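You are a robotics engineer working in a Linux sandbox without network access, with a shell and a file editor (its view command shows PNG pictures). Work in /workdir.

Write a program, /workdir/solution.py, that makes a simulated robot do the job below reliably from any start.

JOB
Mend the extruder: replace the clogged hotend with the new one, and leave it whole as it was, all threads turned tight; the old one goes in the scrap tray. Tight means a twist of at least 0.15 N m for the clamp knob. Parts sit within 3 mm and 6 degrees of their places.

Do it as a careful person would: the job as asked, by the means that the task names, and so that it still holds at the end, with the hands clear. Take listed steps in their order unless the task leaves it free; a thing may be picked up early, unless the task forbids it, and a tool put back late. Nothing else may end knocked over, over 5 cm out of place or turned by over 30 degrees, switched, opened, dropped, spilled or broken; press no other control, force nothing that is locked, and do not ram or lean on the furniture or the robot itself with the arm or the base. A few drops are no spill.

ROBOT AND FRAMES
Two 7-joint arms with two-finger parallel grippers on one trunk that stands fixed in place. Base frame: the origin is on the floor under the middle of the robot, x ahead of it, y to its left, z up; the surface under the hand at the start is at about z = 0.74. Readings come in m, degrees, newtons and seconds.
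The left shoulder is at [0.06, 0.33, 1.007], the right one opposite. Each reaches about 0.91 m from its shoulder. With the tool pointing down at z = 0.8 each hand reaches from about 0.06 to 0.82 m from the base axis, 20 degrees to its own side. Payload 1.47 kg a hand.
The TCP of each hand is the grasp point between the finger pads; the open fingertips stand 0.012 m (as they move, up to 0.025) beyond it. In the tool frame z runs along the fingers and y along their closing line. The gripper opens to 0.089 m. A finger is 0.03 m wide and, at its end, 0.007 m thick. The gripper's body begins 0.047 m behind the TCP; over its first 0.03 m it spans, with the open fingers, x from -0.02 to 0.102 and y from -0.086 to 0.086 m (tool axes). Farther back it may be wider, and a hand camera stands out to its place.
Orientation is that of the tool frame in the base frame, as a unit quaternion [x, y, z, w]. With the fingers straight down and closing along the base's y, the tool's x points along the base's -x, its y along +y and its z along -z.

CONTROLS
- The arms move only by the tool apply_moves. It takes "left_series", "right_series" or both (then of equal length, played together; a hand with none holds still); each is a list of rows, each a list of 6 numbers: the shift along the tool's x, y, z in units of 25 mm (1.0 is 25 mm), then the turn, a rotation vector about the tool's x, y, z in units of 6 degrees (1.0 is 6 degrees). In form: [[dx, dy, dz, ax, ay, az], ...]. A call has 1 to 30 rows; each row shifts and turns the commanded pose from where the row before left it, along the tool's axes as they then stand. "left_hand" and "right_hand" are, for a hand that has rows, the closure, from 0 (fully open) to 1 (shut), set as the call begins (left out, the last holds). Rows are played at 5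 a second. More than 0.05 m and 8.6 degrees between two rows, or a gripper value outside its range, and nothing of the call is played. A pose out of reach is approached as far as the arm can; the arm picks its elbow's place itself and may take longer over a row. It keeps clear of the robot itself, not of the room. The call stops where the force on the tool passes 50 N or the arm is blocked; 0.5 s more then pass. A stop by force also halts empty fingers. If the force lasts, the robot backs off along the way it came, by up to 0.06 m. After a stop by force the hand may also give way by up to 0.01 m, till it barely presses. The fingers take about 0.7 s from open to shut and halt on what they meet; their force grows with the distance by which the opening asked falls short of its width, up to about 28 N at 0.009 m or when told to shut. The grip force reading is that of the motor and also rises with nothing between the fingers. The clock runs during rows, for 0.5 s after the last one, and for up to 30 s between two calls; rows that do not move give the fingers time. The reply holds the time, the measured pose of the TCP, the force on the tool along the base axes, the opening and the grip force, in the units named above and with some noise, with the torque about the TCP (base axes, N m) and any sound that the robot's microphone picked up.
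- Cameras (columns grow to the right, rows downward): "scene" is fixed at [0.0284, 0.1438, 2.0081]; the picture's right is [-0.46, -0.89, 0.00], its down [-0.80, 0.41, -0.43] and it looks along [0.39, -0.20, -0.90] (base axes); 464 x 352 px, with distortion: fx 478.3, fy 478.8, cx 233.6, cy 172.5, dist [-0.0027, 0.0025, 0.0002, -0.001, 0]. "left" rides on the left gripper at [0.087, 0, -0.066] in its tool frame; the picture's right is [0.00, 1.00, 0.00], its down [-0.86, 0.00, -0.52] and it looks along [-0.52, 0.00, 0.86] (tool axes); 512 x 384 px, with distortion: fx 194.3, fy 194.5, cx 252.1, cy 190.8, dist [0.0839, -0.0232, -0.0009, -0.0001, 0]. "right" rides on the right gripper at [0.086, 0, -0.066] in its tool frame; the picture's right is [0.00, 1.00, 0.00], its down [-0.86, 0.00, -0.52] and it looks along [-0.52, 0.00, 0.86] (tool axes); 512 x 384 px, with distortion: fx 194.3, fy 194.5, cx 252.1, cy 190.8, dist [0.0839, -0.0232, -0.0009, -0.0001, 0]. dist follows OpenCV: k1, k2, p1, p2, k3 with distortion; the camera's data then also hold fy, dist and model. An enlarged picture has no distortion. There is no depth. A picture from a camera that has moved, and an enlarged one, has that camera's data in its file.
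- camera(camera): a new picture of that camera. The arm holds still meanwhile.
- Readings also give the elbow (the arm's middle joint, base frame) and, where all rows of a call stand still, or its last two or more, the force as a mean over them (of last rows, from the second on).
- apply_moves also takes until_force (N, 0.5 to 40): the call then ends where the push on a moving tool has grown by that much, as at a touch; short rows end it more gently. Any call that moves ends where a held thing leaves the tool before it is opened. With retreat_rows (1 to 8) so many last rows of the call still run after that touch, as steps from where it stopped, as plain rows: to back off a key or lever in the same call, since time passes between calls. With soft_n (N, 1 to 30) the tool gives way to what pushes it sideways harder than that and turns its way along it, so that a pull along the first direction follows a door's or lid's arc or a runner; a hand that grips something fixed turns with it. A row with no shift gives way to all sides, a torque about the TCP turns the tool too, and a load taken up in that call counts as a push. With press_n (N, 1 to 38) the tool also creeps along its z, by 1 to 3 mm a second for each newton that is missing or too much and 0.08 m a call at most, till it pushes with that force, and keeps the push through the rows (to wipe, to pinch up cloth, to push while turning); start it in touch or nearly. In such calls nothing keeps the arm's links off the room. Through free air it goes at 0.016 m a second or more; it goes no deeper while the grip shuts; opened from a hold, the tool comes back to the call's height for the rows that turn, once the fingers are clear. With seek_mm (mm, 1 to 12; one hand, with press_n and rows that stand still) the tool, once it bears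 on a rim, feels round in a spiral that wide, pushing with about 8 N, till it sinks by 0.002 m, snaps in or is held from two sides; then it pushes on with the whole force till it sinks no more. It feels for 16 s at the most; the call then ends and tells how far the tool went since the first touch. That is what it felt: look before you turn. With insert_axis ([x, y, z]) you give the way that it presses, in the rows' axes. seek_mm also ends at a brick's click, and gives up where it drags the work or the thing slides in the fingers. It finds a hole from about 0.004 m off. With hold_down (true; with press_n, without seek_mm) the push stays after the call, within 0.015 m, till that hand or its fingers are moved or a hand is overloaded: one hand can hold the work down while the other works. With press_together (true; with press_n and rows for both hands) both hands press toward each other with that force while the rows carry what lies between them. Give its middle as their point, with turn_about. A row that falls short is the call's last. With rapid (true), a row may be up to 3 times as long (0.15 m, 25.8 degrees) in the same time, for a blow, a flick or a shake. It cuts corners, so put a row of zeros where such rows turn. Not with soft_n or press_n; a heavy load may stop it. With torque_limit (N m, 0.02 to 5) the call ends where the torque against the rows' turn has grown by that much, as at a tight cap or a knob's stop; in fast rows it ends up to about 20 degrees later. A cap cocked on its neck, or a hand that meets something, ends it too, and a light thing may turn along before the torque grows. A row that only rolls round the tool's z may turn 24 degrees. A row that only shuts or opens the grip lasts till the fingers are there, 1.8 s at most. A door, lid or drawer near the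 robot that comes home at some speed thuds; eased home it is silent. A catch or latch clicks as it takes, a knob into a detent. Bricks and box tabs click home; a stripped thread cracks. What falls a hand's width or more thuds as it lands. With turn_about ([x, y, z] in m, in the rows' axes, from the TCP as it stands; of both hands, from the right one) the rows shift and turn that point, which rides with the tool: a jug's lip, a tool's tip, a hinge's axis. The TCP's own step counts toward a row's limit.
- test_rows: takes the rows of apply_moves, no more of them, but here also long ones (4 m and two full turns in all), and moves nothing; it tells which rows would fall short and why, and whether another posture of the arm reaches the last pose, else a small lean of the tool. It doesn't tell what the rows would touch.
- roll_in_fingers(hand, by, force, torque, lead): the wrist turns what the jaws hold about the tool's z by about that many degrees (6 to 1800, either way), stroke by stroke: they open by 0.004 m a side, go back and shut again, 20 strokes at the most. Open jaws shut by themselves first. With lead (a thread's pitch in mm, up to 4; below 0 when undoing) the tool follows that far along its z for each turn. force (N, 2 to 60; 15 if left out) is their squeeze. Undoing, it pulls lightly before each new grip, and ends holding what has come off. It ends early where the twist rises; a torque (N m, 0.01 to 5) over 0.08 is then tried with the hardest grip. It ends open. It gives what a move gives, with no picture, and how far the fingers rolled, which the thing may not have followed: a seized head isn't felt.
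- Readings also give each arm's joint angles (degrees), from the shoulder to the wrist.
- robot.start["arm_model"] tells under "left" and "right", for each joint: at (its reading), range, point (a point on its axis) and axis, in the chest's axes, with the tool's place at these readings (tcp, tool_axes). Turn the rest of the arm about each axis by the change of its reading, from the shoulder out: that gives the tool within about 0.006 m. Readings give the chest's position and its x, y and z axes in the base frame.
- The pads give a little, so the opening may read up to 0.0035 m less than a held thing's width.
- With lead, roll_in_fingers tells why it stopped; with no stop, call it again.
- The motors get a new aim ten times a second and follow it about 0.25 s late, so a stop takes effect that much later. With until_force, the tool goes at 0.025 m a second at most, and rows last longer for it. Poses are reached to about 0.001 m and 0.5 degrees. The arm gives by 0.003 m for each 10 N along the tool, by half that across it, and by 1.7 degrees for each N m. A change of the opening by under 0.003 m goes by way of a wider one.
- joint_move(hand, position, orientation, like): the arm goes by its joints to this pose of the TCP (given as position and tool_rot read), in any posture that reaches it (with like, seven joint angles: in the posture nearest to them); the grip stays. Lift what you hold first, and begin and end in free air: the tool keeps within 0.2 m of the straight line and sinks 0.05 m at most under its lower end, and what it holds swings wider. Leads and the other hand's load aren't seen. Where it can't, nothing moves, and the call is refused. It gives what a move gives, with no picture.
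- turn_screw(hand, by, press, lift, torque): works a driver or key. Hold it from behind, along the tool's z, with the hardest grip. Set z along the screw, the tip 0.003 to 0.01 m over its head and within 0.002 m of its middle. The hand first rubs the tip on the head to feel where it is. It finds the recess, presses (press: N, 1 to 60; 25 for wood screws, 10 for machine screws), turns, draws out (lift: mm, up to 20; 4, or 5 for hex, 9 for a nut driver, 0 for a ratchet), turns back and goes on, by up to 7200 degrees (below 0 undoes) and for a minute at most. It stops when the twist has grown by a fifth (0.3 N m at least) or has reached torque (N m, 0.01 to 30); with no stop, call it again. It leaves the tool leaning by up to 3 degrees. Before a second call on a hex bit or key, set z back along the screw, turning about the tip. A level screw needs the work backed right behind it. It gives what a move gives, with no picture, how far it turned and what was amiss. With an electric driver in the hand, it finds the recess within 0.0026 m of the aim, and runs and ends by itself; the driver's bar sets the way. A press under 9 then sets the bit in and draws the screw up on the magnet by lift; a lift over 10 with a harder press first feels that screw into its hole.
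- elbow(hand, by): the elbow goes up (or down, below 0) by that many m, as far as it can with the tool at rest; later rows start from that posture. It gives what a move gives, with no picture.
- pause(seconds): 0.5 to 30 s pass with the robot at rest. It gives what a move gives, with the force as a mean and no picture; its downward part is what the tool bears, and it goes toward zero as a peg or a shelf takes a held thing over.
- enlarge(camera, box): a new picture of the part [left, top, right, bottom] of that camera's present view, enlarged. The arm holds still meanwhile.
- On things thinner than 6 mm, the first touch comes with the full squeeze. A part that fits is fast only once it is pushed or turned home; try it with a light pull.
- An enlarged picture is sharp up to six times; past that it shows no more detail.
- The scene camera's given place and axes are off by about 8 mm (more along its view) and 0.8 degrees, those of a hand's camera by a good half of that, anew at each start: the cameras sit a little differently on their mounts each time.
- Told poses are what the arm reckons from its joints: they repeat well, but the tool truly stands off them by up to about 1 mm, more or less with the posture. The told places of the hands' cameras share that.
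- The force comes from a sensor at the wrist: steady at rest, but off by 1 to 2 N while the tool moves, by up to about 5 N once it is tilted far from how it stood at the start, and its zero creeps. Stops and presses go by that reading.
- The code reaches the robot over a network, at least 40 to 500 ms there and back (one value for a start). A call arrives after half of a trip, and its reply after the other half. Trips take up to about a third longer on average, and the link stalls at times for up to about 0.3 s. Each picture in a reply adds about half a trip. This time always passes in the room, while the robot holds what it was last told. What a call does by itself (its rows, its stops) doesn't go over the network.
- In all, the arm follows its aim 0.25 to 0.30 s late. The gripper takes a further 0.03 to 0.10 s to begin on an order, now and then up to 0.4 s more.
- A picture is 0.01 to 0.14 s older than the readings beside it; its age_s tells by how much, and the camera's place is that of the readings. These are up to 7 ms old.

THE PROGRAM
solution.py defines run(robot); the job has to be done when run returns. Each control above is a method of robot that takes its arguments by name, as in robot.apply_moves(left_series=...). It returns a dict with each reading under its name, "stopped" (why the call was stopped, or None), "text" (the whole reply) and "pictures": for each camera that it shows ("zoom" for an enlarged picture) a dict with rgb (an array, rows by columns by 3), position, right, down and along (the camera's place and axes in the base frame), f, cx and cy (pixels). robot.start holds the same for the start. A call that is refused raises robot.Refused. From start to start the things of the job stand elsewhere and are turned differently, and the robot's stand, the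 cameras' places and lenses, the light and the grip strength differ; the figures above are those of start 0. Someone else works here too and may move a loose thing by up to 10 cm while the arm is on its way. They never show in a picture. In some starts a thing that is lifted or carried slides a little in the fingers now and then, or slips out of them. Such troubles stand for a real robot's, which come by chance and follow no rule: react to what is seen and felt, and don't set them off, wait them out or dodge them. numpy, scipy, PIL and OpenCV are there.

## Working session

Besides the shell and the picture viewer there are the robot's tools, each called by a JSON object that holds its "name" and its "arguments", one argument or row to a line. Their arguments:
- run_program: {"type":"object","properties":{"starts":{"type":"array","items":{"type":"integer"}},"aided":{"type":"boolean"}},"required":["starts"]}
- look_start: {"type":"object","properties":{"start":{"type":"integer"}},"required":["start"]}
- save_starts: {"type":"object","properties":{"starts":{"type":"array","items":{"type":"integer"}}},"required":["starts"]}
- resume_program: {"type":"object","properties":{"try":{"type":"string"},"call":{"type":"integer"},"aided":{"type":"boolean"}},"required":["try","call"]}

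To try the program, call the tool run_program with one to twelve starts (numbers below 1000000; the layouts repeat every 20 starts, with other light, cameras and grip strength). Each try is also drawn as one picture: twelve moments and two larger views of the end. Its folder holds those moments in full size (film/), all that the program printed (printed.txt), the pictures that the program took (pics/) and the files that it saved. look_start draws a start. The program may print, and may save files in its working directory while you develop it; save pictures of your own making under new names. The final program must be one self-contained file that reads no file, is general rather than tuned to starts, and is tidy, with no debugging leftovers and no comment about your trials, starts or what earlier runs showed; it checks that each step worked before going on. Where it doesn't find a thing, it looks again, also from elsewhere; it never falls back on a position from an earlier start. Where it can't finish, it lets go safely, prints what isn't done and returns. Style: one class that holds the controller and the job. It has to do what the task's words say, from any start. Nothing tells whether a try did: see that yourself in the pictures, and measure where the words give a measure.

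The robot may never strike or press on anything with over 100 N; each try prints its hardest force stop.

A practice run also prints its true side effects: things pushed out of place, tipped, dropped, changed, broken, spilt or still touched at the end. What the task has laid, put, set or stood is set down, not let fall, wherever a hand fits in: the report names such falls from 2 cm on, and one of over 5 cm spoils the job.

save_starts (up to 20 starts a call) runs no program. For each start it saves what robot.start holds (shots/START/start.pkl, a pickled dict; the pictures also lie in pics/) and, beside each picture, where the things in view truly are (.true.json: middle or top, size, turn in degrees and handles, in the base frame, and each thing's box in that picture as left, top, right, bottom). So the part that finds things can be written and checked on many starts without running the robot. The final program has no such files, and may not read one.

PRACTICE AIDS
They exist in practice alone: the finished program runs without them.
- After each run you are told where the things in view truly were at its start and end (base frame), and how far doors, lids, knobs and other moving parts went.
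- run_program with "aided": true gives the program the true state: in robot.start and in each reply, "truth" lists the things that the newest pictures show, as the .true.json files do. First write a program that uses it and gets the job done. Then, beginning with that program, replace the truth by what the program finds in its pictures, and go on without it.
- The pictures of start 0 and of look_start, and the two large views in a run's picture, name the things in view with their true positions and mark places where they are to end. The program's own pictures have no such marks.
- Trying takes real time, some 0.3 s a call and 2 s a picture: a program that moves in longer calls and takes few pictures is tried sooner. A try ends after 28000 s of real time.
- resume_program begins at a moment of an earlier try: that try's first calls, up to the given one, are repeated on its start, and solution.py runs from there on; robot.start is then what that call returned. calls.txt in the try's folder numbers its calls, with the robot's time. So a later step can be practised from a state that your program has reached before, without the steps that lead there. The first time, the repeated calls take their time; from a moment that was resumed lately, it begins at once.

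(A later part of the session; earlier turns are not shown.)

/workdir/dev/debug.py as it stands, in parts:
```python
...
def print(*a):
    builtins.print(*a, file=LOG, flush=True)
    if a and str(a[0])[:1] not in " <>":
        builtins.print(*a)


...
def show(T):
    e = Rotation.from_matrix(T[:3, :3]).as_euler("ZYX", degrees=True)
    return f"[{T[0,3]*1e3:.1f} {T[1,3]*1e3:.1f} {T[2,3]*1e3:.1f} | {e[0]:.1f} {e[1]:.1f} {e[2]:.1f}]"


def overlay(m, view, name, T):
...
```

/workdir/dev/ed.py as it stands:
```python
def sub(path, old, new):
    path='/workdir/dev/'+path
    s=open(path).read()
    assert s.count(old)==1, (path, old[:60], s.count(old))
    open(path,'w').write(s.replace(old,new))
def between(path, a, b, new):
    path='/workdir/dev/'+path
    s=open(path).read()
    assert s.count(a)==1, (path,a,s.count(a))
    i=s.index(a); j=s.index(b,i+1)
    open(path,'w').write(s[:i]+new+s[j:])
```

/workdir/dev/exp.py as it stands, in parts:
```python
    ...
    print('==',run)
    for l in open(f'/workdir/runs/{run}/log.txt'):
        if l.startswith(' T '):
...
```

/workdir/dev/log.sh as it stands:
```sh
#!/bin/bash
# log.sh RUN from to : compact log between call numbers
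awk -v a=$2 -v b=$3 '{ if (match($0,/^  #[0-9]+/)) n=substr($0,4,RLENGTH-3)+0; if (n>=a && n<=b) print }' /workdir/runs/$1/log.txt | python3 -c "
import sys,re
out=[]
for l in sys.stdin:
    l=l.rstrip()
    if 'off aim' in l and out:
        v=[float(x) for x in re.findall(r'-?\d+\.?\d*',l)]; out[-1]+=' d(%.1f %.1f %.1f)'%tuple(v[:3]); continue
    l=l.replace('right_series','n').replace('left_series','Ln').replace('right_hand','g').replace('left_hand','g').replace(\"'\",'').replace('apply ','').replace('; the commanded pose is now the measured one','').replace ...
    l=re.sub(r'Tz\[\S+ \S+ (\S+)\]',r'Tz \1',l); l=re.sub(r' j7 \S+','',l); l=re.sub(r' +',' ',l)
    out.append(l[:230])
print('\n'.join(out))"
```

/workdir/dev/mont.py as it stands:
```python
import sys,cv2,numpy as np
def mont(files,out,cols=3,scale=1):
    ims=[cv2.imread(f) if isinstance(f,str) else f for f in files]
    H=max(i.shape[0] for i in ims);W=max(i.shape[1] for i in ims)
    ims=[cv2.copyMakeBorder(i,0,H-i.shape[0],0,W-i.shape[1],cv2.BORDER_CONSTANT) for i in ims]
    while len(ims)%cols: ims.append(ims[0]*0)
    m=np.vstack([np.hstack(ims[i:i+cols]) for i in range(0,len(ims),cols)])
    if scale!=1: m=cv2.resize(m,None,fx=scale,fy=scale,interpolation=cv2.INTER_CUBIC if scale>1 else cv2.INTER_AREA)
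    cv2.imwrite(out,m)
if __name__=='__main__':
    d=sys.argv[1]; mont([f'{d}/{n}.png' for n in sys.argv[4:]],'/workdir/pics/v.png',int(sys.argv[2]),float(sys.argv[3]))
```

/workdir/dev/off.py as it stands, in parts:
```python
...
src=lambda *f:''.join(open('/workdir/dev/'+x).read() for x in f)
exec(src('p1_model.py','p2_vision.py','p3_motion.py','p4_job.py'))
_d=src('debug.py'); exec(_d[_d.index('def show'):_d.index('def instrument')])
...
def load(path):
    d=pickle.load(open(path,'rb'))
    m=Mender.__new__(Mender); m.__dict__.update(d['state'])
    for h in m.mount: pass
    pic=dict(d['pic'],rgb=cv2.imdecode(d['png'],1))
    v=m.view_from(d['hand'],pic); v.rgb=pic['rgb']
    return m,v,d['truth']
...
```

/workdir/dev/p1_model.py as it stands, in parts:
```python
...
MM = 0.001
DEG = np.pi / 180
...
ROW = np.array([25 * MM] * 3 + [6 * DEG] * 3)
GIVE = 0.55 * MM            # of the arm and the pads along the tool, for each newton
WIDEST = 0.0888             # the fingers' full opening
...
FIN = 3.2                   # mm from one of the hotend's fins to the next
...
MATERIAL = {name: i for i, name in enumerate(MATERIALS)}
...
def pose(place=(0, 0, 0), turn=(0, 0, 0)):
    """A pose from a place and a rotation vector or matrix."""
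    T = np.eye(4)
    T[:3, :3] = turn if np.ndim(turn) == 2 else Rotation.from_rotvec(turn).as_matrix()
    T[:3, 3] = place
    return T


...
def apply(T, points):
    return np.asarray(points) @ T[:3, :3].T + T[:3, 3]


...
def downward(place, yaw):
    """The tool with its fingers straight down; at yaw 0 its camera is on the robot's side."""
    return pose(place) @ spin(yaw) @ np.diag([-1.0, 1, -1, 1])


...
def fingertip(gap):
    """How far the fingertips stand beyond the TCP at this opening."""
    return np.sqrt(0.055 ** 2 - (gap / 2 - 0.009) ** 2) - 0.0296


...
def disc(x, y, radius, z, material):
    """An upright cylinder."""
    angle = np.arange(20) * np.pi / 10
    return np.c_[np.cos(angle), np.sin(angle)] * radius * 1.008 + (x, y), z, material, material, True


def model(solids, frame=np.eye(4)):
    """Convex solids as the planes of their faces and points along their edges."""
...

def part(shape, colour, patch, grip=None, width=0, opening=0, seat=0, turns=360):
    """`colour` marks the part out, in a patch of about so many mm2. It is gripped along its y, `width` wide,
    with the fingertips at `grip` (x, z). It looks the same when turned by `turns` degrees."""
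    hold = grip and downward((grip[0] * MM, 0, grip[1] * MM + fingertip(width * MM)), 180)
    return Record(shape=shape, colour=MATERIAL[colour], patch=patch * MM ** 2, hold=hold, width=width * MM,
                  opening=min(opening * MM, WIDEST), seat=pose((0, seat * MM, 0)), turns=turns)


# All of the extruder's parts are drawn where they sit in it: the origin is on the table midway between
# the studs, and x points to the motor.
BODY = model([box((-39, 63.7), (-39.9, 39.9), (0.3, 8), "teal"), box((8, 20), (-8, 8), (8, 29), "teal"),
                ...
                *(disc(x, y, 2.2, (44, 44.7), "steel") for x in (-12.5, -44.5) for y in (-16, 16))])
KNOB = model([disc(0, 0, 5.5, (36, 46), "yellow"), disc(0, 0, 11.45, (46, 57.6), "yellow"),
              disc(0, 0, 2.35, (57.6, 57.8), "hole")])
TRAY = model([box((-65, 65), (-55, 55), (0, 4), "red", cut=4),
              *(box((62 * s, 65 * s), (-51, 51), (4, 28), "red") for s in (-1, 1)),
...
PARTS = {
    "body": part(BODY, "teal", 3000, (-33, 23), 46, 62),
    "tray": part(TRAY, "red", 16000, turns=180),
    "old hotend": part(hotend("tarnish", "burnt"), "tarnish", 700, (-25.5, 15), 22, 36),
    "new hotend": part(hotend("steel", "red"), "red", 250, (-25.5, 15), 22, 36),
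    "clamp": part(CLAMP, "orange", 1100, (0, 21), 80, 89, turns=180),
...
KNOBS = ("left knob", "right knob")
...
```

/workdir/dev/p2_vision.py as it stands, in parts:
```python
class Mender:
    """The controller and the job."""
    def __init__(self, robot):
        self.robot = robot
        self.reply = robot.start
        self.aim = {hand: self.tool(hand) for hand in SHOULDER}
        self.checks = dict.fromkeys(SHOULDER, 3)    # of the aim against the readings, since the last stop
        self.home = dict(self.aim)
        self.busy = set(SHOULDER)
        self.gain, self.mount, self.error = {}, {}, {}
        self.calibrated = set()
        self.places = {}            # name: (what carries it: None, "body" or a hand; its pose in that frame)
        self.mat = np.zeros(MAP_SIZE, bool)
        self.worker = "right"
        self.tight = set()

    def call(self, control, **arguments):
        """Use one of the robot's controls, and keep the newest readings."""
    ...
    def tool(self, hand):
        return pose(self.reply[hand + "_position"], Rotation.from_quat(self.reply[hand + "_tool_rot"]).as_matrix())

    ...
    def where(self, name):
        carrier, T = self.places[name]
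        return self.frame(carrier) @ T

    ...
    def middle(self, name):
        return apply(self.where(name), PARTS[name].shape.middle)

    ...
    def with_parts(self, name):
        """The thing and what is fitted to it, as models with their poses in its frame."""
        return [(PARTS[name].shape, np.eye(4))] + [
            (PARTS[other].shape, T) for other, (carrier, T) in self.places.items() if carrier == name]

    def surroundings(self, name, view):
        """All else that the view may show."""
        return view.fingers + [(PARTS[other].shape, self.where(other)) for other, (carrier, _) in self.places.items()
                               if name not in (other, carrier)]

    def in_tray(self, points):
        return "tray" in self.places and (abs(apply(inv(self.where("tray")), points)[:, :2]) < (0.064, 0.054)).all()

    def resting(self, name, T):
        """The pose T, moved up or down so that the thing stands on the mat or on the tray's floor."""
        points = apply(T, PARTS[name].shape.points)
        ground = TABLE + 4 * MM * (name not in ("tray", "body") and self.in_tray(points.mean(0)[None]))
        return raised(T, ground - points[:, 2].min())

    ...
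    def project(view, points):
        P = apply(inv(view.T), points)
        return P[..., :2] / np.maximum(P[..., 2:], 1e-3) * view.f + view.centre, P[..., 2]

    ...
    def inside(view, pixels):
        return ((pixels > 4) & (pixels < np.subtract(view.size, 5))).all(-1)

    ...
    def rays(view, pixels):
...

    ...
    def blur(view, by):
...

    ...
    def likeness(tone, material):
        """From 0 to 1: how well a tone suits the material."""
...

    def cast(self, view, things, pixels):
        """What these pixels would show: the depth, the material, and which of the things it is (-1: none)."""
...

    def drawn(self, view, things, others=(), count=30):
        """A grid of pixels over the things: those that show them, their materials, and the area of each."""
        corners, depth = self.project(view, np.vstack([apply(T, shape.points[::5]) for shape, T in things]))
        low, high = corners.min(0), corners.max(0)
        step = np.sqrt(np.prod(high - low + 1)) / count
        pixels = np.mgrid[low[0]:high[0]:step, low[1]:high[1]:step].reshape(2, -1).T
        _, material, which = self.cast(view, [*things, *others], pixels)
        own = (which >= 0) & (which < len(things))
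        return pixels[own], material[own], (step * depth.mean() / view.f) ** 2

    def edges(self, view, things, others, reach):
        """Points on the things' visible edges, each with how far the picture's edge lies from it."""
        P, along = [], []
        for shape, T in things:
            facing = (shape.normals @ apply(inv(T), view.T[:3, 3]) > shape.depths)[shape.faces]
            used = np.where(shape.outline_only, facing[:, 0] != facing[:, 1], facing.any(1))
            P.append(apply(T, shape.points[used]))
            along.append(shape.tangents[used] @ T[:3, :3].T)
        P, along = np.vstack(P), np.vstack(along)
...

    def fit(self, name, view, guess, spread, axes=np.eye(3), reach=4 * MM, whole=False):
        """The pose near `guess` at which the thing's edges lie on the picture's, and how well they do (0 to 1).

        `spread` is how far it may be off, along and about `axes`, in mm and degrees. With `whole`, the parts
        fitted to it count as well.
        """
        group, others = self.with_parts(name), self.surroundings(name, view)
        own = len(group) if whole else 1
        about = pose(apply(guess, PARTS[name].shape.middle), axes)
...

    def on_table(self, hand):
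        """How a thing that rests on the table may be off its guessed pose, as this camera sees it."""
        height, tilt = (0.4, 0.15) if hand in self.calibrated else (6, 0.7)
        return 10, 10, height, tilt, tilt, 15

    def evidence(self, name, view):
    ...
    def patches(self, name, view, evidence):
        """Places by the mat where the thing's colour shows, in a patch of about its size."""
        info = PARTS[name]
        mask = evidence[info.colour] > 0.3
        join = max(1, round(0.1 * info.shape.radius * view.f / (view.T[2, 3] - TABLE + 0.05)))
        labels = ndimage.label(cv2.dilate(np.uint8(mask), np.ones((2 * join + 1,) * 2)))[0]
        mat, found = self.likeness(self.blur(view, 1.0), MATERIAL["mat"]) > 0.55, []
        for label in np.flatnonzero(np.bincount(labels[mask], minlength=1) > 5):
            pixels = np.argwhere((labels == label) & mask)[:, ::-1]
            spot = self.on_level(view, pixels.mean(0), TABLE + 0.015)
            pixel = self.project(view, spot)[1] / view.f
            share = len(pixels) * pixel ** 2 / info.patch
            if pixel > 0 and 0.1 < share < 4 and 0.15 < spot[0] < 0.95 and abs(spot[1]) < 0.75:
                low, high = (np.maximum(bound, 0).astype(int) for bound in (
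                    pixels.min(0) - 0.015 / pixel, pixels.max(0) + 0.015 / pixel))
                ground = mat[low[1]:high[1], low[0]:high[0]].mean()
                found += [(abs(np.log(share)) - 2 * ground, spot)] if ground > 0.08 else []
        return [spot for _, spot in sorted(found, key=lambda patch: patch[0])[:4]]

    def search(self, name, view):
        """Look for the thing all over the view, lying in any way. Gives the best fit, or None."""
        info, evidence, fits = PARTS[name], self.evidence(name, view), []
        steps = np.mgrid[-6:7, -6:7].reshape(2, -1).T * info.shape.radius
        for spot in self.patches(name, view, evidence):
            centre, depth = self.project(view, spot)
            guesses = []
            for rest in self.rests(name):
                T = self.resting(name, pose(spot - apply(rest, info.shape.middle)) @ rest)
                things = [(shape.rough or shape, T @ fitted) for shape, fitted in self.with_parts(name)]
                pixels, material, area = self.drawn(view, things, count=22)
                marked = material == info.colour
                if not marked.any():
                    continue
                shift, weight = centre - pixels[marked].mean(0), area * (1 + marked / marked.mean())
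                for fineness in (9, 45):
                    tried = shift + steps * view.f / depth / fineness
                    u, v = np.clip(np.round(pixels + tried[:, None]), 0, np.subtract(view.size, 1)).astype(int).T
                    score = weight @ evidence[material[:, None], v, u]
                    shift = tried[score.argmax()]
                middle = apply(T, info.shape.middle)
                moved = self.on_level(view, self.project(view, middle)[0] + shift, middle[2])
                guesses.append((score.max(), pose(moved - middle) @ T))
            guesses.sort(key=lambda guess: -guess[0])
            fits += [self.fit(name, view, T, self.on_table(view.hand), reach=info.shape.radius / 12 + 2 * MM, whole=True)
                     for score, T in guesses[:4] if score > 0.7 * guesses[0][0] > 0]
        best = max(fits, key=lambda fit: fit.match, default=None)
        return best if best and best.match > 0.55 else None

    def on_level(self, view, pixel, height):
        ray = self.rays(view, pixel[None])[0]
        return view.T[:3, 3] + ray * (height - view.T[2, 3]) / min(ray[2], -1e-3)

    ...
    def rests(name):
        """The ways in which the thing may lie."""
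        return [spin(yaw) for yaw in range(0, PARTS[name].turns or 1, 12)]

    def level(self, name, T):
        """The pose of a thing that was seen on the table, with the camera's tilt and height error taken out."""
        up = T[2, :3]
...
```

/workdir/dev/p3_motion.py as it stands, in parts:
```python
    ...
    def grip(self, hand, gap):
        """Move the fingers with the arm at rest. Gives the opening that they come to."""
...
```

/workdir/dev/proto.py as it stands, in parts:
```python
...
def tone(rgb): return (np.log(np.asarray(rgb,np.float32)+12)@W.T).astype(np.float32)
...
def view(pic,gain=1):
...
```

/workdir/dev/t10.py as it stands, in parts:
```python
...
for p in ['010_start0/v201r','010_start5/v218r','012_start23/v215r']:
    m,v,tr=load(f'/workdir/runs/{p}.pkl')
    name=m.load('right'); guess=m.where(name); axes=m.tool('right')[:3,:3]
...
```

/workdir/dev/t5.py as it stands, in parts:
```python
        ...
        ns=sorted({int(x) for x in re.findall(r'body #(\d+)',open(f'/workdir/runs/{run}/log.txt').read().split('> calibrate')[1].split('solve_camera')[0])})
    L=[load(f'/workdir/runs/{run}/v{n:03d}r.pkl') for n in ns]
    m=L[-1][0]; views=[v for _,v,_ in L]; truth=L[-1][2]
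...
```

View /workdir/dev/tmp.png

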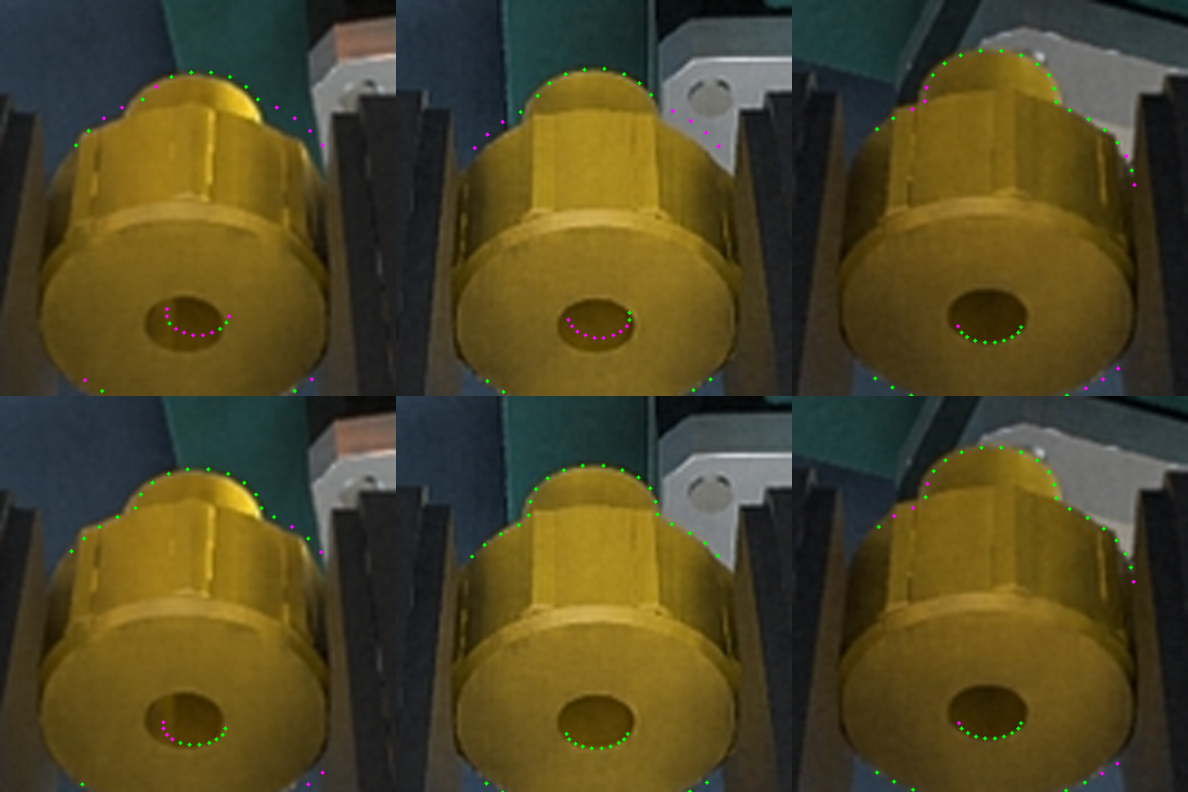

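```bash
cd /workdir/dev; cat > kcal.py <<'E'
from off import *
import re
cases=[]
for run in sorted(glob.glob('/workdir/runs/012_start*')+glob.glob('/workdir/runs/010_start*')):
    seen=set(); last=''
    for l in open(run+'/log.txt'):
        if l.startswith('> pick'): seen.discard('held')
        g=re.match(r'  fit\(\S+\) (\w+ knob) #(\d+): edge (\S+)',l)
        if not g or float(g[3])<0.4: continue
        n=int(g[2]); p=f'{run}/v{n:03d}r.pkl'
        if p==last or not os.path.exists(p): continue
        last=p
        m,v,tr=load(p); name=g[1]; c=m.places[name][0]
        if c=='right':
            if 'held' in seen or n<120: continue
            seen.add('held'); kind='held'
        else: kind='table' if c is None else 'seat'
        if kind=='seat' and n>40 and n<120: continue
        if kind=='table' and not 120<n: continue
        cases.append((kind,m,v,name,m.where(name)))
print({k:sum(c[0]==k for c in cases) for k in ('held','table','seat')}, [t['size'] for t in tr if 'knob' in t['name']])
cases=[c for k in ('held','table','seat') for c in [c for c in cases if c[0]==k][:16]]
def make(p):
    return model([disc(0,0,p['rn'],(36,p['zb']),'yellow'),disc(0,0,p['r1'],(p['zb'],p['zm']),'yellow'),disc(0,0,p['r2'],(p['zm'],p['zt']),'yellow'),disc(0,0,p['rh'],(p['zt'],p['zt']+.02),'hole')])
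def score(p,verbose=False):
    S=make(p)
    for k in KNOBS: PARTS[k].shape=S
    out={}
    for kind,m,v,name,T in cases:
        ax=m.tool('right')[:3,:3]
        f=m.fit(name,v,T,(1,1,0.3,0.05,0.05,0.05) if kind!='seat' else (1,1,1,0.05,0.05,0.05),ax,reach=2*MM)
        e=m.edges(v,[(S,f.T)],m.surroundings(name,v),MM)
        if e is None: continue
        out.setdefault(kind,[]).append((np.mean(np.exp(-(e.miss/(0.35*MM))**2)*(e.strength>.3)),f.edge,*f.change[:3]*1000))
    if verbose:
        for k,x in out.items(): print(k,np.round(np.mean(x,0),2),np.round(np.std(x,0),2),np.round(np.min(x,0)[1],2))
    return np.mean([np.mean([a[0] for a in x]) for x in out.values()])
p=dict(rn=5.5,zb=46,r1=11.45,zm=56.4,r2=11.45,zt=57.6,rh=2.35)
best=score(p,True)
for step in (0.4,0.2,0.1):
    for k in p:
        for s in (-1,1):
            while True:
                q=dict(p); q[k]+=s*step
                sc=score(q)
                if sc<=best+1e-3: break
                p,best=q,sc
    print(step,round(best,3),{k:round(x,2) for k,x in p.items()})
score(p,True)
E
time python3 kcal.py
```

```text
{'held': 29, 'table': 30, 'seat': 47} [[0.023, 0.023, 0.022], [0.023, 0.023, 0.022]]
held [ 0.51  0.7  -0.23 -0.4  -0.  ] [0.04 0.04 0.74 0.67 0.09] 0.63
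table [ 0.61  0.83 -0.28 -0.02  0.  ] [0.04 0.04 0.7  0.24 0.05] 0.77
seat [ 0.64  0.84  0.22 -0.61 -0.08] [0.06 0.05 0.65 0.79 0.48] 0.77
0.4 0.669 {'rn': 5.9, 'zb': 47.2, 'r1': 11.45, 'zm': 56.4, 'r2': 11.45, 'zt': 57.6, 'rh': 2.75}
0.2 0.789 {'rn': 6.1, 'zb': 46.8, 'r1': 11.65, 'zm': 56.4, 'r2': 10.85, 'zt': 57.8, 'rh': 2.95}
0.1 0.808 {'rn': 6.4, 'zb': 46.8, 'r1': 11.75, 'zm': 56.4, 'r2': 10.85, 'zt': 57.8, 'rh': 2.85}
held [ 0.81  0.98 -0.62 -0.37 -0.03] [0.03 0.02 0.8  0.66 0.09] 0.92
table [ 0.84  1.   -0.53 -0.01 -0.02] [0.03 0.01 0.7  0.24 0.05] 0.97
seat [ 0.77  0.95  0.02 -0.61 -0.14] [0.07 0.05 0.7  0.83 0.49] 0.86
real	1m43.897s
user	1m41.960s
sys	0m0.437s
```

```bash
cd /workdir/dev; python3 - <<'E'
from ed import *
between('p1_model.py','KNOB = model(','TRAY = model(','''KNOB = model([disc(0, 0, 6.4, (36, 46.8), "yellow"), disc(0, 0, 11.75, (46.8, 56.4), "yellow"),
              disc(0, 0, 10.85, (56.4, 57.8), "yellow"), disc(0, 0, 2.85, (57.8, 57.82), "hole")])
''')
between('p1_model.py','def part(shape','# All of the extruder','''def part(shape, colour, patch, grip=None, width=0, opening=0, seat=0, turns=360):
    """`colour` marks the part out, in a patch of about so many mm2. It is gripped along its y, `width` wide,
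    with the fingertips at `grip` (x, z). It looks the same when turned by `turns` degrees."""
    hold = grip and downward((grip[0] * MM, 0, grip[1] * MM + fingertip(width * MM)), 180)
    mark = shape.points[(shape.materials[shape.faces] == MATERIAL[colour]).any(1)].mean(0)
    return Record(shape=shape, colour=MATERIAL[colour], patch=patch * MM ** 2, mark=mark, hold=hold, width=width * MM,
                  opening=min(opening * MM, WIDEST), seat=pose((0, seat * MM, 0)), turns=turns)


''')
sub('p1_model.py','GIVE = 0.55','UNITS = np.array([MM] * 3 + [DEG] * 3)\nGIVE = 0.55')
sub('p2_vision.py','        self.tight = set()\n','        self.tight = set()\n        self.random = np.random.default_rng(0)\n')
between('p2_vision.py','    def drawn(self','    def edges(self','''    def drawn(self, view, things, others=(), count=30):
        """A grid of points on the things where the camera sees them, their materials, and the grid's step."""
        corners = self.project(view, np.vstack([apply(T, shape.points[::5]) for shape, T in things]))[0]
        low, high = corners.min(0), corners.max(0)
        step = np.sqrt(np.prod(high - low + 1)) / count
        pixels = np.mgrid[low[0]:high[0]:step, low[1]:high[1]:step].reshape(2, -1).T
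        depth, material, which = self.cast(view, [*things, *others], pixels)
        own = (which >= 0) & (which < len(things))
        return view.T[:3, 3] + self.rays(view, pixels[own]) * depth[own, None], material[own], step

''')
between('p2_vision.py','    def fit(self','    def on_table(','''    def fit(self, name, view, guess, spread, axes=np.eye(3), reach=4 * MM):
        """The pose near `guess` at which the thing's edges lie on the picture's, and how well they do (0 to 1).

        `spread` is how far it may be off, along and about `axes`, in mm and degrees.
        """
        shape, fitted, others = PARTS[name].shape, self.with_parts(name)[1:], self.surroundings(name, view)
        about = pose(apply(guess, shape.middle), axes)
        stiffness = 1 / (spread * UNITS) ** 2

        def settle(change, spans):
            for span in spans:
                T = about @ pose(change[:3], change[3:]) @ inv(about) @ guess
                own, rest = [(span > MM and shape.rough or shape, T)], [(s, T @ at) for s, at in fitted] + others
                edges = self.edges(view, own, rest, span)
                if edges is None:
                    return Record(T=guess, change=change, match=0, edge=0, cover=0)
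                normal = edges.normal @ axes
                J = np.c_[normal, np.cross(apply(inv(about), edges.points) - change[:3], normal)]
                scale = max(span / 3, 0.6 * edges.pixel)
                weight = edges.strength / (1 + (edges.miss / scale) ** 2) / (2 * scale) ** 2
                known = J.T @ (J * weight[:, None])
                change = change + np.linalg.solve(known + np.diag(stiffness),
                                                  J.T @ (weight * edges.miss) - stiffness * change)
            edge = np.mean((abs(edges.miss) < max(0.5 * MM, edges.pixel)) & (edges.strength > 0.3))
            points, material, _ = self.drawn(view, own, rest)
            pixels = self.project(view, points)[0]
            shown = self.inside(view, pixels)
            u, v = np.round(pixels[shown]).astype(int).T
            cover = self.likeness(view.tone[v, u], material[shown]).mean() if shown.sum() > 20 else 0
            match = np.clip(cover + 0.1, edge - 0.2, edge)      # glare may wash the colours out
            return Record(T=T, change=change, match=match, edge=edge, cover=cover, about=about, known=known)

        fits = [settle(np.zeros(6), [*np.geomspace(reach, 1.2 * MM, 8), MM, MM, MM, MM])]
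        if shape.rough and fits[0].match > 0.3:
            fin = np.r_[axes.T @ fits[0].T[:3, 0] * FIN * MM, 0, 0, 0]
            fits += [settle(fits[0].change + side * fin, [MM] * 5) for side in (-1, 1)]
        return max(fits, key=lambda fit: fit.edge + fit.cover)

    def align(self, name, view, evidence, guess, spread, axes=np.eye(3), rounds=6):
        """Shift and turn the thing till its colours cover their like in the picture. Gives a score and the pose."""
        things = [(shape.rough or shape, guess @ T) for shape, T in self.with_parts(name)]
        points, material, step = self.drawn(view, things, count=24)
        marked = material == PARTS[name].colour
        weight = (step * self.project(view, points)[1]) ** 2 * (1 + marked * len(marked) / max(marked.sum(), 1))
        about = pose(apply(guess, PARTS[name].shape.middle), axes)
        points, mean, wide = apply(inv(about), points), np.zeros(6), spread * UNITS
        for _ in range(rounds):
            tried = mean + wide * self.random.standard_normal((100, 6))
            turned = points @ Rotation.from_rotvec(-tried[:, 3:]).as_matrix()
            pixels, depth = self.project(view, apply(about, turned + tried[:, None, :3]))
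            shown = self.inside(view, pixels) & (depth > 0.02)
            u, v = np.round(pixels * shown[..., None]).astype(int).transpose(2, 0, 1)
            score = (shown * evidence[material, v, u] / np.maximum(depth, 0.02) ** 2) @ weight
            score -= 0.01 * abs(score) * ((tried / spread / UNITS) ** 2).sum(1)
            best = tried[np.argsort(-score)[:12]]
            mean, wide = best.mean(0), 0.75 * best.std(0) + 0.25 * wide
        return score.max(), about @ pose(mean[:3], mean[3:]) @ inv(about) @ guess

''')
sub('p2_vision.py','''        return 10, 10, height, tilt, tilt, 15
''','''        return np.array([10, 10, height, tilt, tilt, 15])
''')
sub('p2_vision.py','''        mat, found = self.likeness(self.blur(view, 1.0), MATERIAL["mat"]) > 0.55, []
''','''        mat, found = self.likeness(self.blur(view, 1.0), MATERIAL["mat"]) > 0.55, []
''')
sub('p2_vision.py','''                ground = mat[low[1]:high[1], low[0]:high[0]].mean()
''','''                ground = max(mat[low[1]:high[1], low[0]:high[0]].mean(), 0.3 * self.in_tray(spot[None]))
''')
between('p2_vision.py','    def search(self','    def on_level(','''    def search(self, name, view):
        """Look for the thing all over the view, lying in any way. Gives the best fit, or None."""
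        info, evidence, near = PARTS[name], self.evidence(name, view), self.on_table(view.hand)
        far = np.r_[[info.shape.radius / 3 / MM] * 2, near[2:]]
        guesses = [self.resting(name, pose(spot - apply(rest, info.mark)) @ rest)
                   for spot in self.patches(name, view, evidence) for rest in self.rests(name)]
        guesses = sorted((self.align(name, view, evidence, T, far, rounds=4) for T in guesses), key=lambda g: -g[0])
        fits = []
        for score, T in guesses[:3]:
            if score > max(0, 0.5 * guesses[0][0]):
                for share in (2, 4):
                    T = self.align(name, view, evidence, T, far / share)[1]
                fits.append(self.fit(name, view, T, near))
        best = max(fits, key=lambda fit: fit.match, default=None)
        return best if best and best.match > 0.55 else None

''')
sub('p2_vision.py','PARTS[name].turns or 1, 12)','PARTS[name].turns or 1, 30)')
E
cat > reg.py <<'E'
# regression: search without a prior on saved close views
from off import *
import re,collections
from multiprocessing import Pool
TN={'body':'extruder body','tray':'scrap tray','new hotend':'new hotend','old hotend':'clogged hotend','clamp':'hotend clamp','shroud':'fan shroud','left knob':'clamp knob','right knob':'clamp knob'}
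def cases(runs):
    out=[]
    for run in runs:
        seen=set()
        for l in open(run+'/log.txt'):
            g=re.match(r'  (fit|search)\(\S+\) ([a-z ]+) #(\d+):',l)
            if g and (g[2],g[3]) not in seen:
                seen.add((g[2],g[3])); p=glob.glob(f'{run}/v{int(g[3]):03d}?.pkl')
                if p: out.append((p[0],g[2]))
    return out
def one(c):
    p,name=c; m,v,tr=load(p); m.random=np.random.default_rng(0)
    if m.places.get(name,(None,))[0] is not None: return None
    ts=[t for t in tr if t['name']==TN[name] and t['foot_top_z'][0]<0.746]
    ts=[t for t in ts if m.inside(v,m.project(v,np.array(t['centre']))[0]) and m.project(v,np.array(t['centre']))[1]>0]
    if name in KNOBS and name in m.places:
        o=m.middle([k for k in KNOBS if k!=name][0]); ts=[t for t in ts if norm(o-t['centre'])>0.015]
    t0=time.process_time(); f=m.search(name,v); dt=time.process_time()-t0
    if f is None: return p,name,bool(ts),0,None,dt
    T=m.level(name,f.T); mid=apply(T,PARTS[name].shape.middle)
    if not ts: return p,name,False,f.match,(99,0),dt
    t=min(ts,key=lambda t:norm(mid-t['centre'])); per=PARTS[name].turns
    ya=(np.degrees(np.arctan2(T[1,0],T[0,0]))-t['yaw']-90+per/2)%per-per/2 if per else 0
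    return p,name,True,f.match,(norm((mid-t['centre'])[:2])*1000,ya),dt
if __name__=='__main__':
    cs=cases(sorted(sum([glob.glob('/workdir/runs/'+g) for g in sys.argv[2:]],[])))
    k=int(sys.argv[1]); cs=[c for i,c in enumerate(cs) if i%k==0 or c[1] in('tray',) and i%2==0]
    with Pool(2) as P: R=[r for r in P.map(one,cs,4) if r]
    for name in PARTS:
        rs=[r for r in R if r[1]==name]
        good=[r for r in rs if r[4] and r[4][0]<16 and abs(r[4][1])<6]
        bad=[r for r in rs if r[4] and r not in good]; miss=[r for r in rs if r[2] and not r[4]]
        if rs: print(name,len(rs),'good',len(good),np.round(np.percentile([r[3] for r in good] or [0],[0,10,50]),2),'t %.1f'%max(r[5] for r in rs),'\n   FALSE',[(r[0][18:-4],round(r[3],2),np.round(r[4]).tolist()) for r in bad][:8],'\n   MISS',len(miss),[r[0][18:-4] for r in miss][:10])
E
export OMP_NUM_THREADS=1 OPENBLAS_NUM_THREADS=1; time python3 reg.py 2 '012*'
```

```text
body 148 good 136 [0.58 0.69 0.82] t 1.6 
   FALSE [] 
   MISS 12 ['start23/v211r', 'start23/v217r', 'start23/v223r', 'start23/v229r', 'start23/v235r', 'start23/v241r', 'start23/v247r', 'start23/v253r', 'start23/v259r', 'start29/v238r']
tray 14 good 13 [0.71 0.75 0.79] t 0.7 
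   FALSE [('start33/v121l', np.float64(0.71), [26.0, -1.0])] 
   MISS 0 []
old hotend 54 good 16 [0.56 0.72 0.88] t 1.2 
   FALSE [('start27/v119l', np.float64(0.98), [99, 0]), ('start27/v147l', np.float64(0.71), [99, 0]), ('start27/v171l', np.float64(0.71), [99, 0]), ('start32/v153l', np.float64(0.67), [99, 0]), ('start32/v161l', np.float64(0.65), [99, 0]), ('start32/v189l', np.float64(0.68), [99, 0])] 
   MISS 2 ['start32/v133l', 'start32/v147l']
new hotend 14 good 12 [0.77 0.81 0.86] t 1.1 
   FALSE [] 
   MISS 0 []
clamp 10 good 10 [0.88 0.91 0.97] t 0.5 
   FALSE [] 
   MISS 0 []
shroud 11 good 11 [0.73 0.8  0.83] t 0.7 
   FALSE [] 
   MISS 0 []
left knob 10 good 10 [0.96 0.98 1.  ] t 0.3 
   FALSE [] 
   MISS 0 []
right knob 10 good 10 [0.84 0.86 1.  ] t 0.3 
   FALSE [] 
   MISS 0 []
real	1m50.105s
user	3m32.003s
sys	0m2.959s
```

```bash
cd /workdir/dev; cat > t11.py <<'E'
from off import *
ims=[]
for a in sys.argv[1:]:
    p,name=a.split(':'); name=name.replace('_',' ')
    m,v,tr=load(f'/workdir/runs/{p}.pkl'); m.random=np.random.default_rng(0)
    fits=[]; plain=m.fit
    def spy(name,view,T,*a,**k):
        f=plain(name,view,T,*a,**k); fits.append((f,T)); return f
    m.fit=spy
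    ev=m.evidence(name,v); ps=m.patches(name,v,ev)
    m.search(name,v)
    print(p,len(ps),[(round(float(f.edge),2),round(float(f.cover),2)) for f,T in fits])
    f=max(fits,key=lambda f:f[0].match)[0] if fits else None
    if f: print('    ',show(f.T),[t['centre'] for t in tr if name.split()[-1] in t['name'] and 'centre' in t])
    ims.append(overlay(m,v,name,f.T) if f else np.ascontiguousarray(v.rgb[...,::-1]))
mont(ims,'tmp.png',3,0.75)
E
python3 t11.py 012_start23/v211r:body 012_start29/v238r:body 012_start27/v119l:old_hotend 012_start27/v147l:old_hotend 012_start32/v153l:old_hotend 012_start32/v133l:old_hotend
```

```text
012_start23/v211r 1 [(0.28, 0.58), (0.2, 0.6), (0.27, 0.58)]
     [564.4 -205.4 740.3 | 118.1 0.1 -0.0] [[0.558, -0.194, 0.761]]
012_start29/v238r 1 [(0.13, 0.41), (0.11, 0.4), (0.52, 0.65)]
     [636.0 -80.0 739.7 | 4.3 -0.0 -0.1] [[0.718, -0.134, 0.761]]
012_start27/v119l 1 [(0.98, 0.9), (0.98, 0.9), (0.43, 0.81)]
     [439.3 -112.1 736.6 | 39.3 0.1 -0.2] [[0.666, 0.0, 0.751], [0.534, -0.04, 0.746], [0.414, -0.133, 0.751]]
012_start27/v147l 1 [(0.71, 0.63), (0.33, 0.64), (0.26, 0.61)]
     [657.7 -18.7 734.9 | -104.6 0.5 -0.9] [[0.666, 0.0, 0.751], [0.534, -0.04, 0.746], [0.414, -0.133, 0.751]]
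012_start32/v153l 1 [(0.42, 0.57), (0.37, 0.58), (0.87, 0.57)]
     [525.5 -160.3 737.7 | -96.0 0.0 0.9] [[0.522, -0.132, 0.751], [0.704, -0.37, 0.746], [0.625, 0.067, 0.755]]
012_start32/v133l 3 [(0.01, 0.72), (0.01, 0.72), (0.01, 0.72)]
     [583.2 156.2 745.7 | 17.6 -0.0 0.2] [[0.522, -0.132, 0.751], [0.704, -0.37, 0.746], [0.625, 0.067, 0.755]]
```

View /workdir/dev/tmp.png

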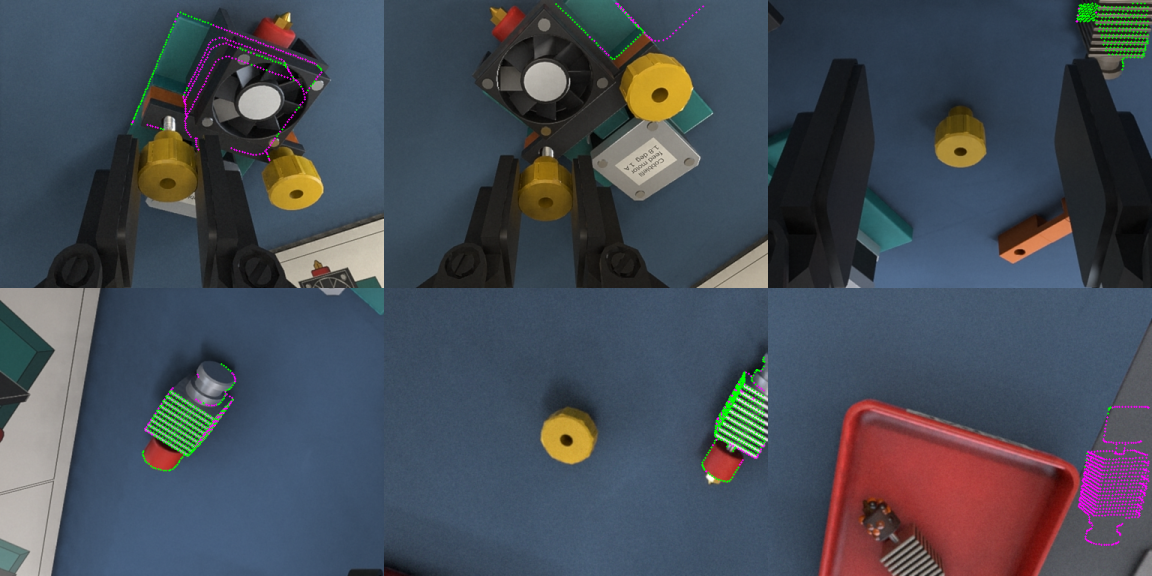

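```bash
cd /workdir/dev; cat > moves.py <<'E'
# moves.py RUNGLOB: things seen on the table away from where the program believed them
from off import *
from reg import TN
for run in sorted(sum([glob.glob('/workdir/runs/'+g) for g in sys.argv[1:]],[])):
    told=set()
    for p in sorted(glob.glob(run+'/v*.pkl')):
        d=pickle.load(open(p,'rb')); m=Mender.__new__(Mender); m.__dict__.update(d['state'])
        for t in d['truth'] or []:
            names=[n for n in m.places if TN[n]==t['name']]
            if not names or 'centre' not in t: continue
            n=min(names,key=lambda n:norm(m.middle(n)-t['centre'])); e=norm((m.middle(n)-t['centre'])[:2])
            if e>0.018 and (n not in told):
                told.add(n); print(p[14:-4],n,m.places[n][0],f'{e*1000:.0f} mm',t['centre'],'tilt',t['tilt'],'hand',np.round(m.reply[d['hand']+'_position'],2))
E
python3 moves.py '009*' '010*' '012*'
python3 - <<'E'
from ed import *
sub('p2_vision.py','''            cover = self.likeness(view.tone[v, u], material[shown]).mean() if shown.sum() > 20 else 0
            match = np.clip(cover + 0.1, edge - 0.2, edge)      # glare may wash the colours out
''','''            counts = np.bincount(material[shown])
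            alike = np.bincount(material[shown], self.likeness(view.tone[v, u], material[shown]))
            cover = min((alike / np.maximum(counts, 1))[counts > max(20, shown.sum() / 12)], default=0)
            match = np.clip(cover + 0.2, edge - 0.2, edge)      # glare may wash the colours out
''')
sub('p2_vision.py','''        guesses = [self.resting(name, pose(spot - apply(rest, info.mark)) @ rest)
                   for spot in self.patches(name, view, evidence) for rest in self.rests(name)]
''','''        spots = self.patches(name, view, evidence)
        spots += [apply(self.where(name), info.mark)] if name in self.places else []
        guesses = [self.resting(name, pose(spot - apply(rest, info.mark)) @ rest)
                   for spot in spots for rest in self.rests(name)]
''')
sub('p2_vision.py','''        best = max(fits, key=lambda fit: fit.match, default=None)
        return best if best and best.match > 0.55 else None
''','''        return max((fit for fit in fits if fit.match > 0.6 and fit.cover > 0.3), key=lambda fit: fit.match, default=None)
''')
E
sed -i 's/f.match,(norm/f.match+1j*f.cover,(norm/; s/np.round(np.percentile(\[r\[3\] for r in good\] or \[0\],\[0,10,50\]),2)/[np.round(np.percentile([g(r[3]) for r in good] or [0],[0,10,50]),2).tolist() for g in (np.real,np.imag)]/; s/round(r\[3\],2)/str(np.round(r[3],2))/' reg.py; export OMP_NUM_THREADS=1 OPENBLAS_NUM_THREADS=1; time python3 reg.py 2 '012*' '010*'
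```

```text
body 228 good 228 [[0.62, 0.72, 0.81], [0.36, 0.64, 0.74]] t 1.6 
   FALSE [] 
   MISS 0 []
tray 36 good 35 [[0.66, 0.73, 0.81], [0.82, 0.84, 0.89]] t 0.7 
   FALSE [('start33/v123l', '(0.75+0.89j)', [27.0, -1.0])] 
   MISS 0 []
old hotend 59 good 16 [[0.66, 0.69, 0.9], [0.36, 0.48, 0.81]] t 1.3 
   FALSE [] 
   MISS 2 ['start27/v170l', 'start30/v134r']
new hotend 19 good 18 [[0.67, 0.74, 0.84], [0.72, 0.81, 0.86]] t 1.2 
   FALSE [] 
   MISS 0 []
clamp 17 good 17 [[0.94, 0.97, 0.99], [0.77, 0.79, 0.87]] t 0.5 
   FALSE [] 
   MISS 0 []
shroud 16 good 15 [[0.71, 0.72, 0.79], [0.86, 0.87, 0.9]] t 0.8 
   FALSE [('start29/v171r', '0.82', [99, 0])] 
   MISS 0 []
left knob 16 good 16 [[0.93, 0.95, 1.0], [0.73, 0.75, 0.92]] t 0.3 
   FALSE [] 
   MISS 0 []
right knob 40 good 17 [[0.94, 0.97, 1.0], [0.74, 0.77, 0.93]] t 0.4 
   FALSE [] 
   MISS 0 []Traceback (most recent call last):
  File "/workdir/dev/moves.py", line 11, in <module>
    n=min(names,key=lambda n:norm(m.middle(n)-t['centre'])); e=norm((m.middle(n)-t['centre'])[:2])
  File "/workdir/dev/moves.py", line 11, in <lambda>
    n=min(names,key=lambda n:norm(m.middle(n)-t['centre'])); e=norm((m.middle(n)-t['centre'])[:2])
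                                  ~~~~~~~~^^^
  File "<string>", line 262, in middle
  File "<string>", line 256, in where
  File "<string>", line 252, in frame
  File "<string>", line 255, in where
KeyError: 'body'

real	3m11.744s
user	6m13.813s
sys	0m3.411s
```

```bash
cd /workdir/dev; sed -i "s/names=\[n for n in m.places if TN\[n\]==t\['name'\]\]/names=[n for n in m.places if TN[n]==t['name'] and 'body' in m.places]/" moves.py; python3 moves.py '009*' '010*' '012*'; ./log.sh 012_start29 131 173 | grep "fit\|search\|STOP\|> [sp]" | cut -c1-100 | head -50; python3 tr.py 012_start29 shroud | cut -c1-130
```

```text
010_start1/v216r right knob None 70 mm [0.456, -0.329, 0.751] tilt 0 hand [ 0.52 -0.3   0.84]
010_start4/v083r right knob None 40 mm [0.653, -0.107, 0.787] tilt 0 hand [ 0.68 -0.14  0.84]
010_start6/v288r body None 20 mm [0.487, -0.143, 0.761] tilt 0 hand [ 0.46 -0.16  0.84]
010_start6/v288r new hotend body 22 mm [0.455, -0.12, 0.759] tilt 0 hand [ 0.46 -0.16  0.84]
010_start6/v288r shroud body 24 mm [0.46, -0.122, 0.766] tilt 0 hand [ 0.46 -0.16  0.84]
010_start6/v288r left knob body 37 mm [0.494, -0.113, 0.787] tilt 0 hand [ 0.46 -0.16  0.84]
010_start8/v156r clamp None 74 mm [0.729, -0.326, 0.746] tilt 0 hand [ 0.7  -0.26  0.84]
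012_start27/v114l old hotend None 60 mm [0.414, -0.133, 0.751] tilt 0 hand [ 0.44 -0.19  0.84]
012_start29/v171r shroud None 90 mm [0.551, -0.068, 0.758] tilt 0 hand [ 0.56 -0.16  0.84]
012_start33/v120l tray None 77 mm [0.653, 0.249, 0.755] tilt 1 hand [0.63 0.18 0.81]
> put right new hotend seat (after call 132)
> seat right new hotend (after call 132)
 fit(0.1s) new hotend #134: edge 0.77 cover 0.92 [707.1 -136.1 780.2 | 5.8 -0.7 0.0]
 fit(0.0s) body #134: edge 0.85 cover 0.80 [706.6 -135.7 740.0 | 6.0 0.0 0.2]
 fit(0.1s) new hotend #136: edge 0.81 cover 0.90 [706.3 -135.9 767.9 | 5.7 -0.3 0.1]
 fit(0.1s) body #136: edge 0.87 cover 0.82 [706.5 -135.8 740.2 | 5.9 0.0 0.2]
 #137 t318 {uf: 3 n: 9} p[683.1 -138.1 784.7] ely -0.11 F[0.3 0.3 0.9] Tz 0.01 gap22.1/28.0 STOP row
 #138 t320 {uf: 3 n: 2} p[682.8 -138.4 784.9] ely -0.12 F[-0.1 0.8 1.0] Tz 0.01 gap22.1/28.0 STOP ro
> put right new hotend seat (after call 138)
> seat right new hotend (after call 138)
 fit(0.1s) new hotend #140: edge 0.78 cover 0.93 [705.6 -136.5 780.5 | 5.5 -0.2 -0.4]
 fit(0.1s) body #140: edge 0.83 cover 0.79 [706.7 -135.9 740.1 | 6.0 0.0 0.1]
 fit(0.1s) new hotend #142: edge 0.82 cover 0.91 [706.1 -135.7 767.3 | 6.1 -0.0 0.2]
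 fit(0.1s) body #142: edge 0.89 cover 0.82 [706.5 -135.9 740.1 | 6.0 0.0 0.2]
 #143 t326 {uf: 3 n: 9} p[683.5 -138.3 784.3] ely -0.12 F[0.7 0.0 0.0] Tz 0.0 gap22.1/28.0 STOP row 
 #144 t327 {uf: 3 n: 2} p[682.8 -138.2 783.5] ely -0.12 F[0.3 0.4 0.1] Tz 0.0 gap22.1/28.0 STOP row 
> put right new hotend seat (after call 144)
> seat right new hotend (after call 144)
 fit(0.1s) new hotend #146: edge 0.82 cover 0.94 [705.8 -136.1 780.4 | 6.2 0.2 0.0]
 fit(0.1s) body #146: edge 0.86 cover 0.82 [705.3 -135.9 740.2 | 5.7 0.1 0.2]
 fit(0.1s) new hotend #148: edge 0.84 cover 0.92 [705.3 -135.4 767.6 | 5.8 0.6 0.0]
 fit(0.1s) body #148: edge 0.84 cover 0.82 [705.2 -135.8 740.1 | 5.7 0.0 0.2]
 #149 t334 {uf: 3 n: 9} p[682.1 -137.7 783.2] ely -0.12 F[0.1 0.3 0.9] Tz 0.0 gap22.1/27.0 STOP row 
> see right new hotend (after call 151)
 fit(0.1s) body #152: edge 0.81 cover 0.82 [705.4 -136.1 740.1 | 5.8 0.1 0.1]
 fit(0.1s) new hotend #152: edge 0.86 cover 0.92 [705.5 -135.9 739.8 | 5.6 -0.4 0.6]
> see right clamp (after call 153)
 fit(0.0s) clamp #154: edge 0.98 cover 0.87 [595.1 -279.8 720.9 | -9.2 0.0 -0.0]
> pick right clamp (after call 154)
> put right clamp seat (after call 157)
> seat right clamp (after call 157)
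 fit(0.0s) clamp #159: edge 0.93 cover 0.89 [705.7 -137.0 769.3 | 5.6 -0.1 0.1]
 fit(0.1s) body #159: edge 0.80 cover 0.81 [705.3 -135.9 740.2 | 5.8 0.0 0.1]
 #160 t352 {uf: 3 n: 9} p[707.1 -136.5 800.0] ely -0.14 F[-0.5 0.7 0.4] Tz -0.01 gap80.1/28.0 STOP r
 #161 t354 {uf: 3 n: 8} p[705.9 -135.7 776.9] ely -0.13 F[0.1 0.5 0.8] Tz 0.0 gap80.1/28.0 STOP row 
> see right clamp (after call 163)
 fit(0.1s) body #164: edge 0.74 cover 0.82 [705.5 -136.0 740.2 | 5.8 0.0 0.1]
 fit(0.0s) clamp #164: edge 0.88 cover 0.77 [705.4 -136.3 740.9 | 5.9 -0.1 -0.2]
> see right shroud (after call 165)
 fit(0.1s) shroud #166: edge 0.87 cover 0.90 [591.7 -153.2 732.1 | 6.0 -0.0 0.0]
> pick right shroud (after call 166)
> see right shroud (after call 170)
 fit(0.1s) shroud #171: edge 0.00 cover 0.23 [591.7 -153.2 732.0 | 6.0 0.0 0.0]
 search(0.4s) shroud #171: edge 0.82 cover 0.80 [572.1 -63.8 731.9 | 10.9 -0.0 0.0]
> see right shroud (after call 172)
 fit(0.0s) shroud #173: edge 0.83 cover 0.90 [571.5 -64.5 732.1 | 10.9 -0.0 0.0]
> pick right shroud (after call 173)
v001r fan shroud [0.685, -0.133, 0.766] -89.0 [0.08, 0.057, 0.036] {'tilt': 0, 'foot_top_z': [0.748, 0.784]}
v047r fan shroud [0.687, -0.135, 0.766] -85.0 [0.08, 0.057, 0.036] {'tilt': 0, 'foot_top_z': [0.748, 0.784]}
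v078r fan shroud [0.686, -0.137, 0.766] -83.0 [0.08, 0.057, 0.036] {'tilt': 0, 'foot_top_z': [0.748, 0.784]}
v089r fan shroud [0.571, -0.155, 0.792] -83.0 [0.08, 0.057, 0.036] {'tilt': 0, 'foot_top_z': [0.774, 0.811]}
v093r fan shroud [0.571, -0.154, 0.758] -84.0 [0.08, 0.057, 0.036] {'tilt': 0, 'foot_top_z': [0.74, 0.776]}
v171r fan shroud [0.551, -0.068, 0.758] -79.0 [0.08, 0.057, 0.036] {'tilt': 0, 'foot_top_z': [0.74, 0.776]}
v178r fan shroud [0.684, -0.138, 0.805] -84.0 [0.08, 0.057, 0.036] {'tilt': 0, 'foot_top_z': [0.787, 0.824]}
v180r fan shroud [0.685, -0.137, 0.793] -84.0 [0.08, 0.057, 0.036] {'tilt': 0, 'foot_top_z': [0.774, 0.811]}
v184r fan shroud [0.685, -0.138, 0.766] -84.0 [0.08, 0.057, 0.036] {'tilt': 0, 'foot_top_z': [0.748, 0.784]}
v229r fan shroud [0.684, -0.136, 0.766] -87.0 [0.08, 0.057, 0.036] {'tilt': 0, 'foot_top_z': [0.748, 0.784]}
v271r fan shroud [0.687, -0.135, 0.766] -91.0 [0.08, 0.057, 0.036] {'tilt': 0, 'foot_top_z': [0.748, 0.784]}
```

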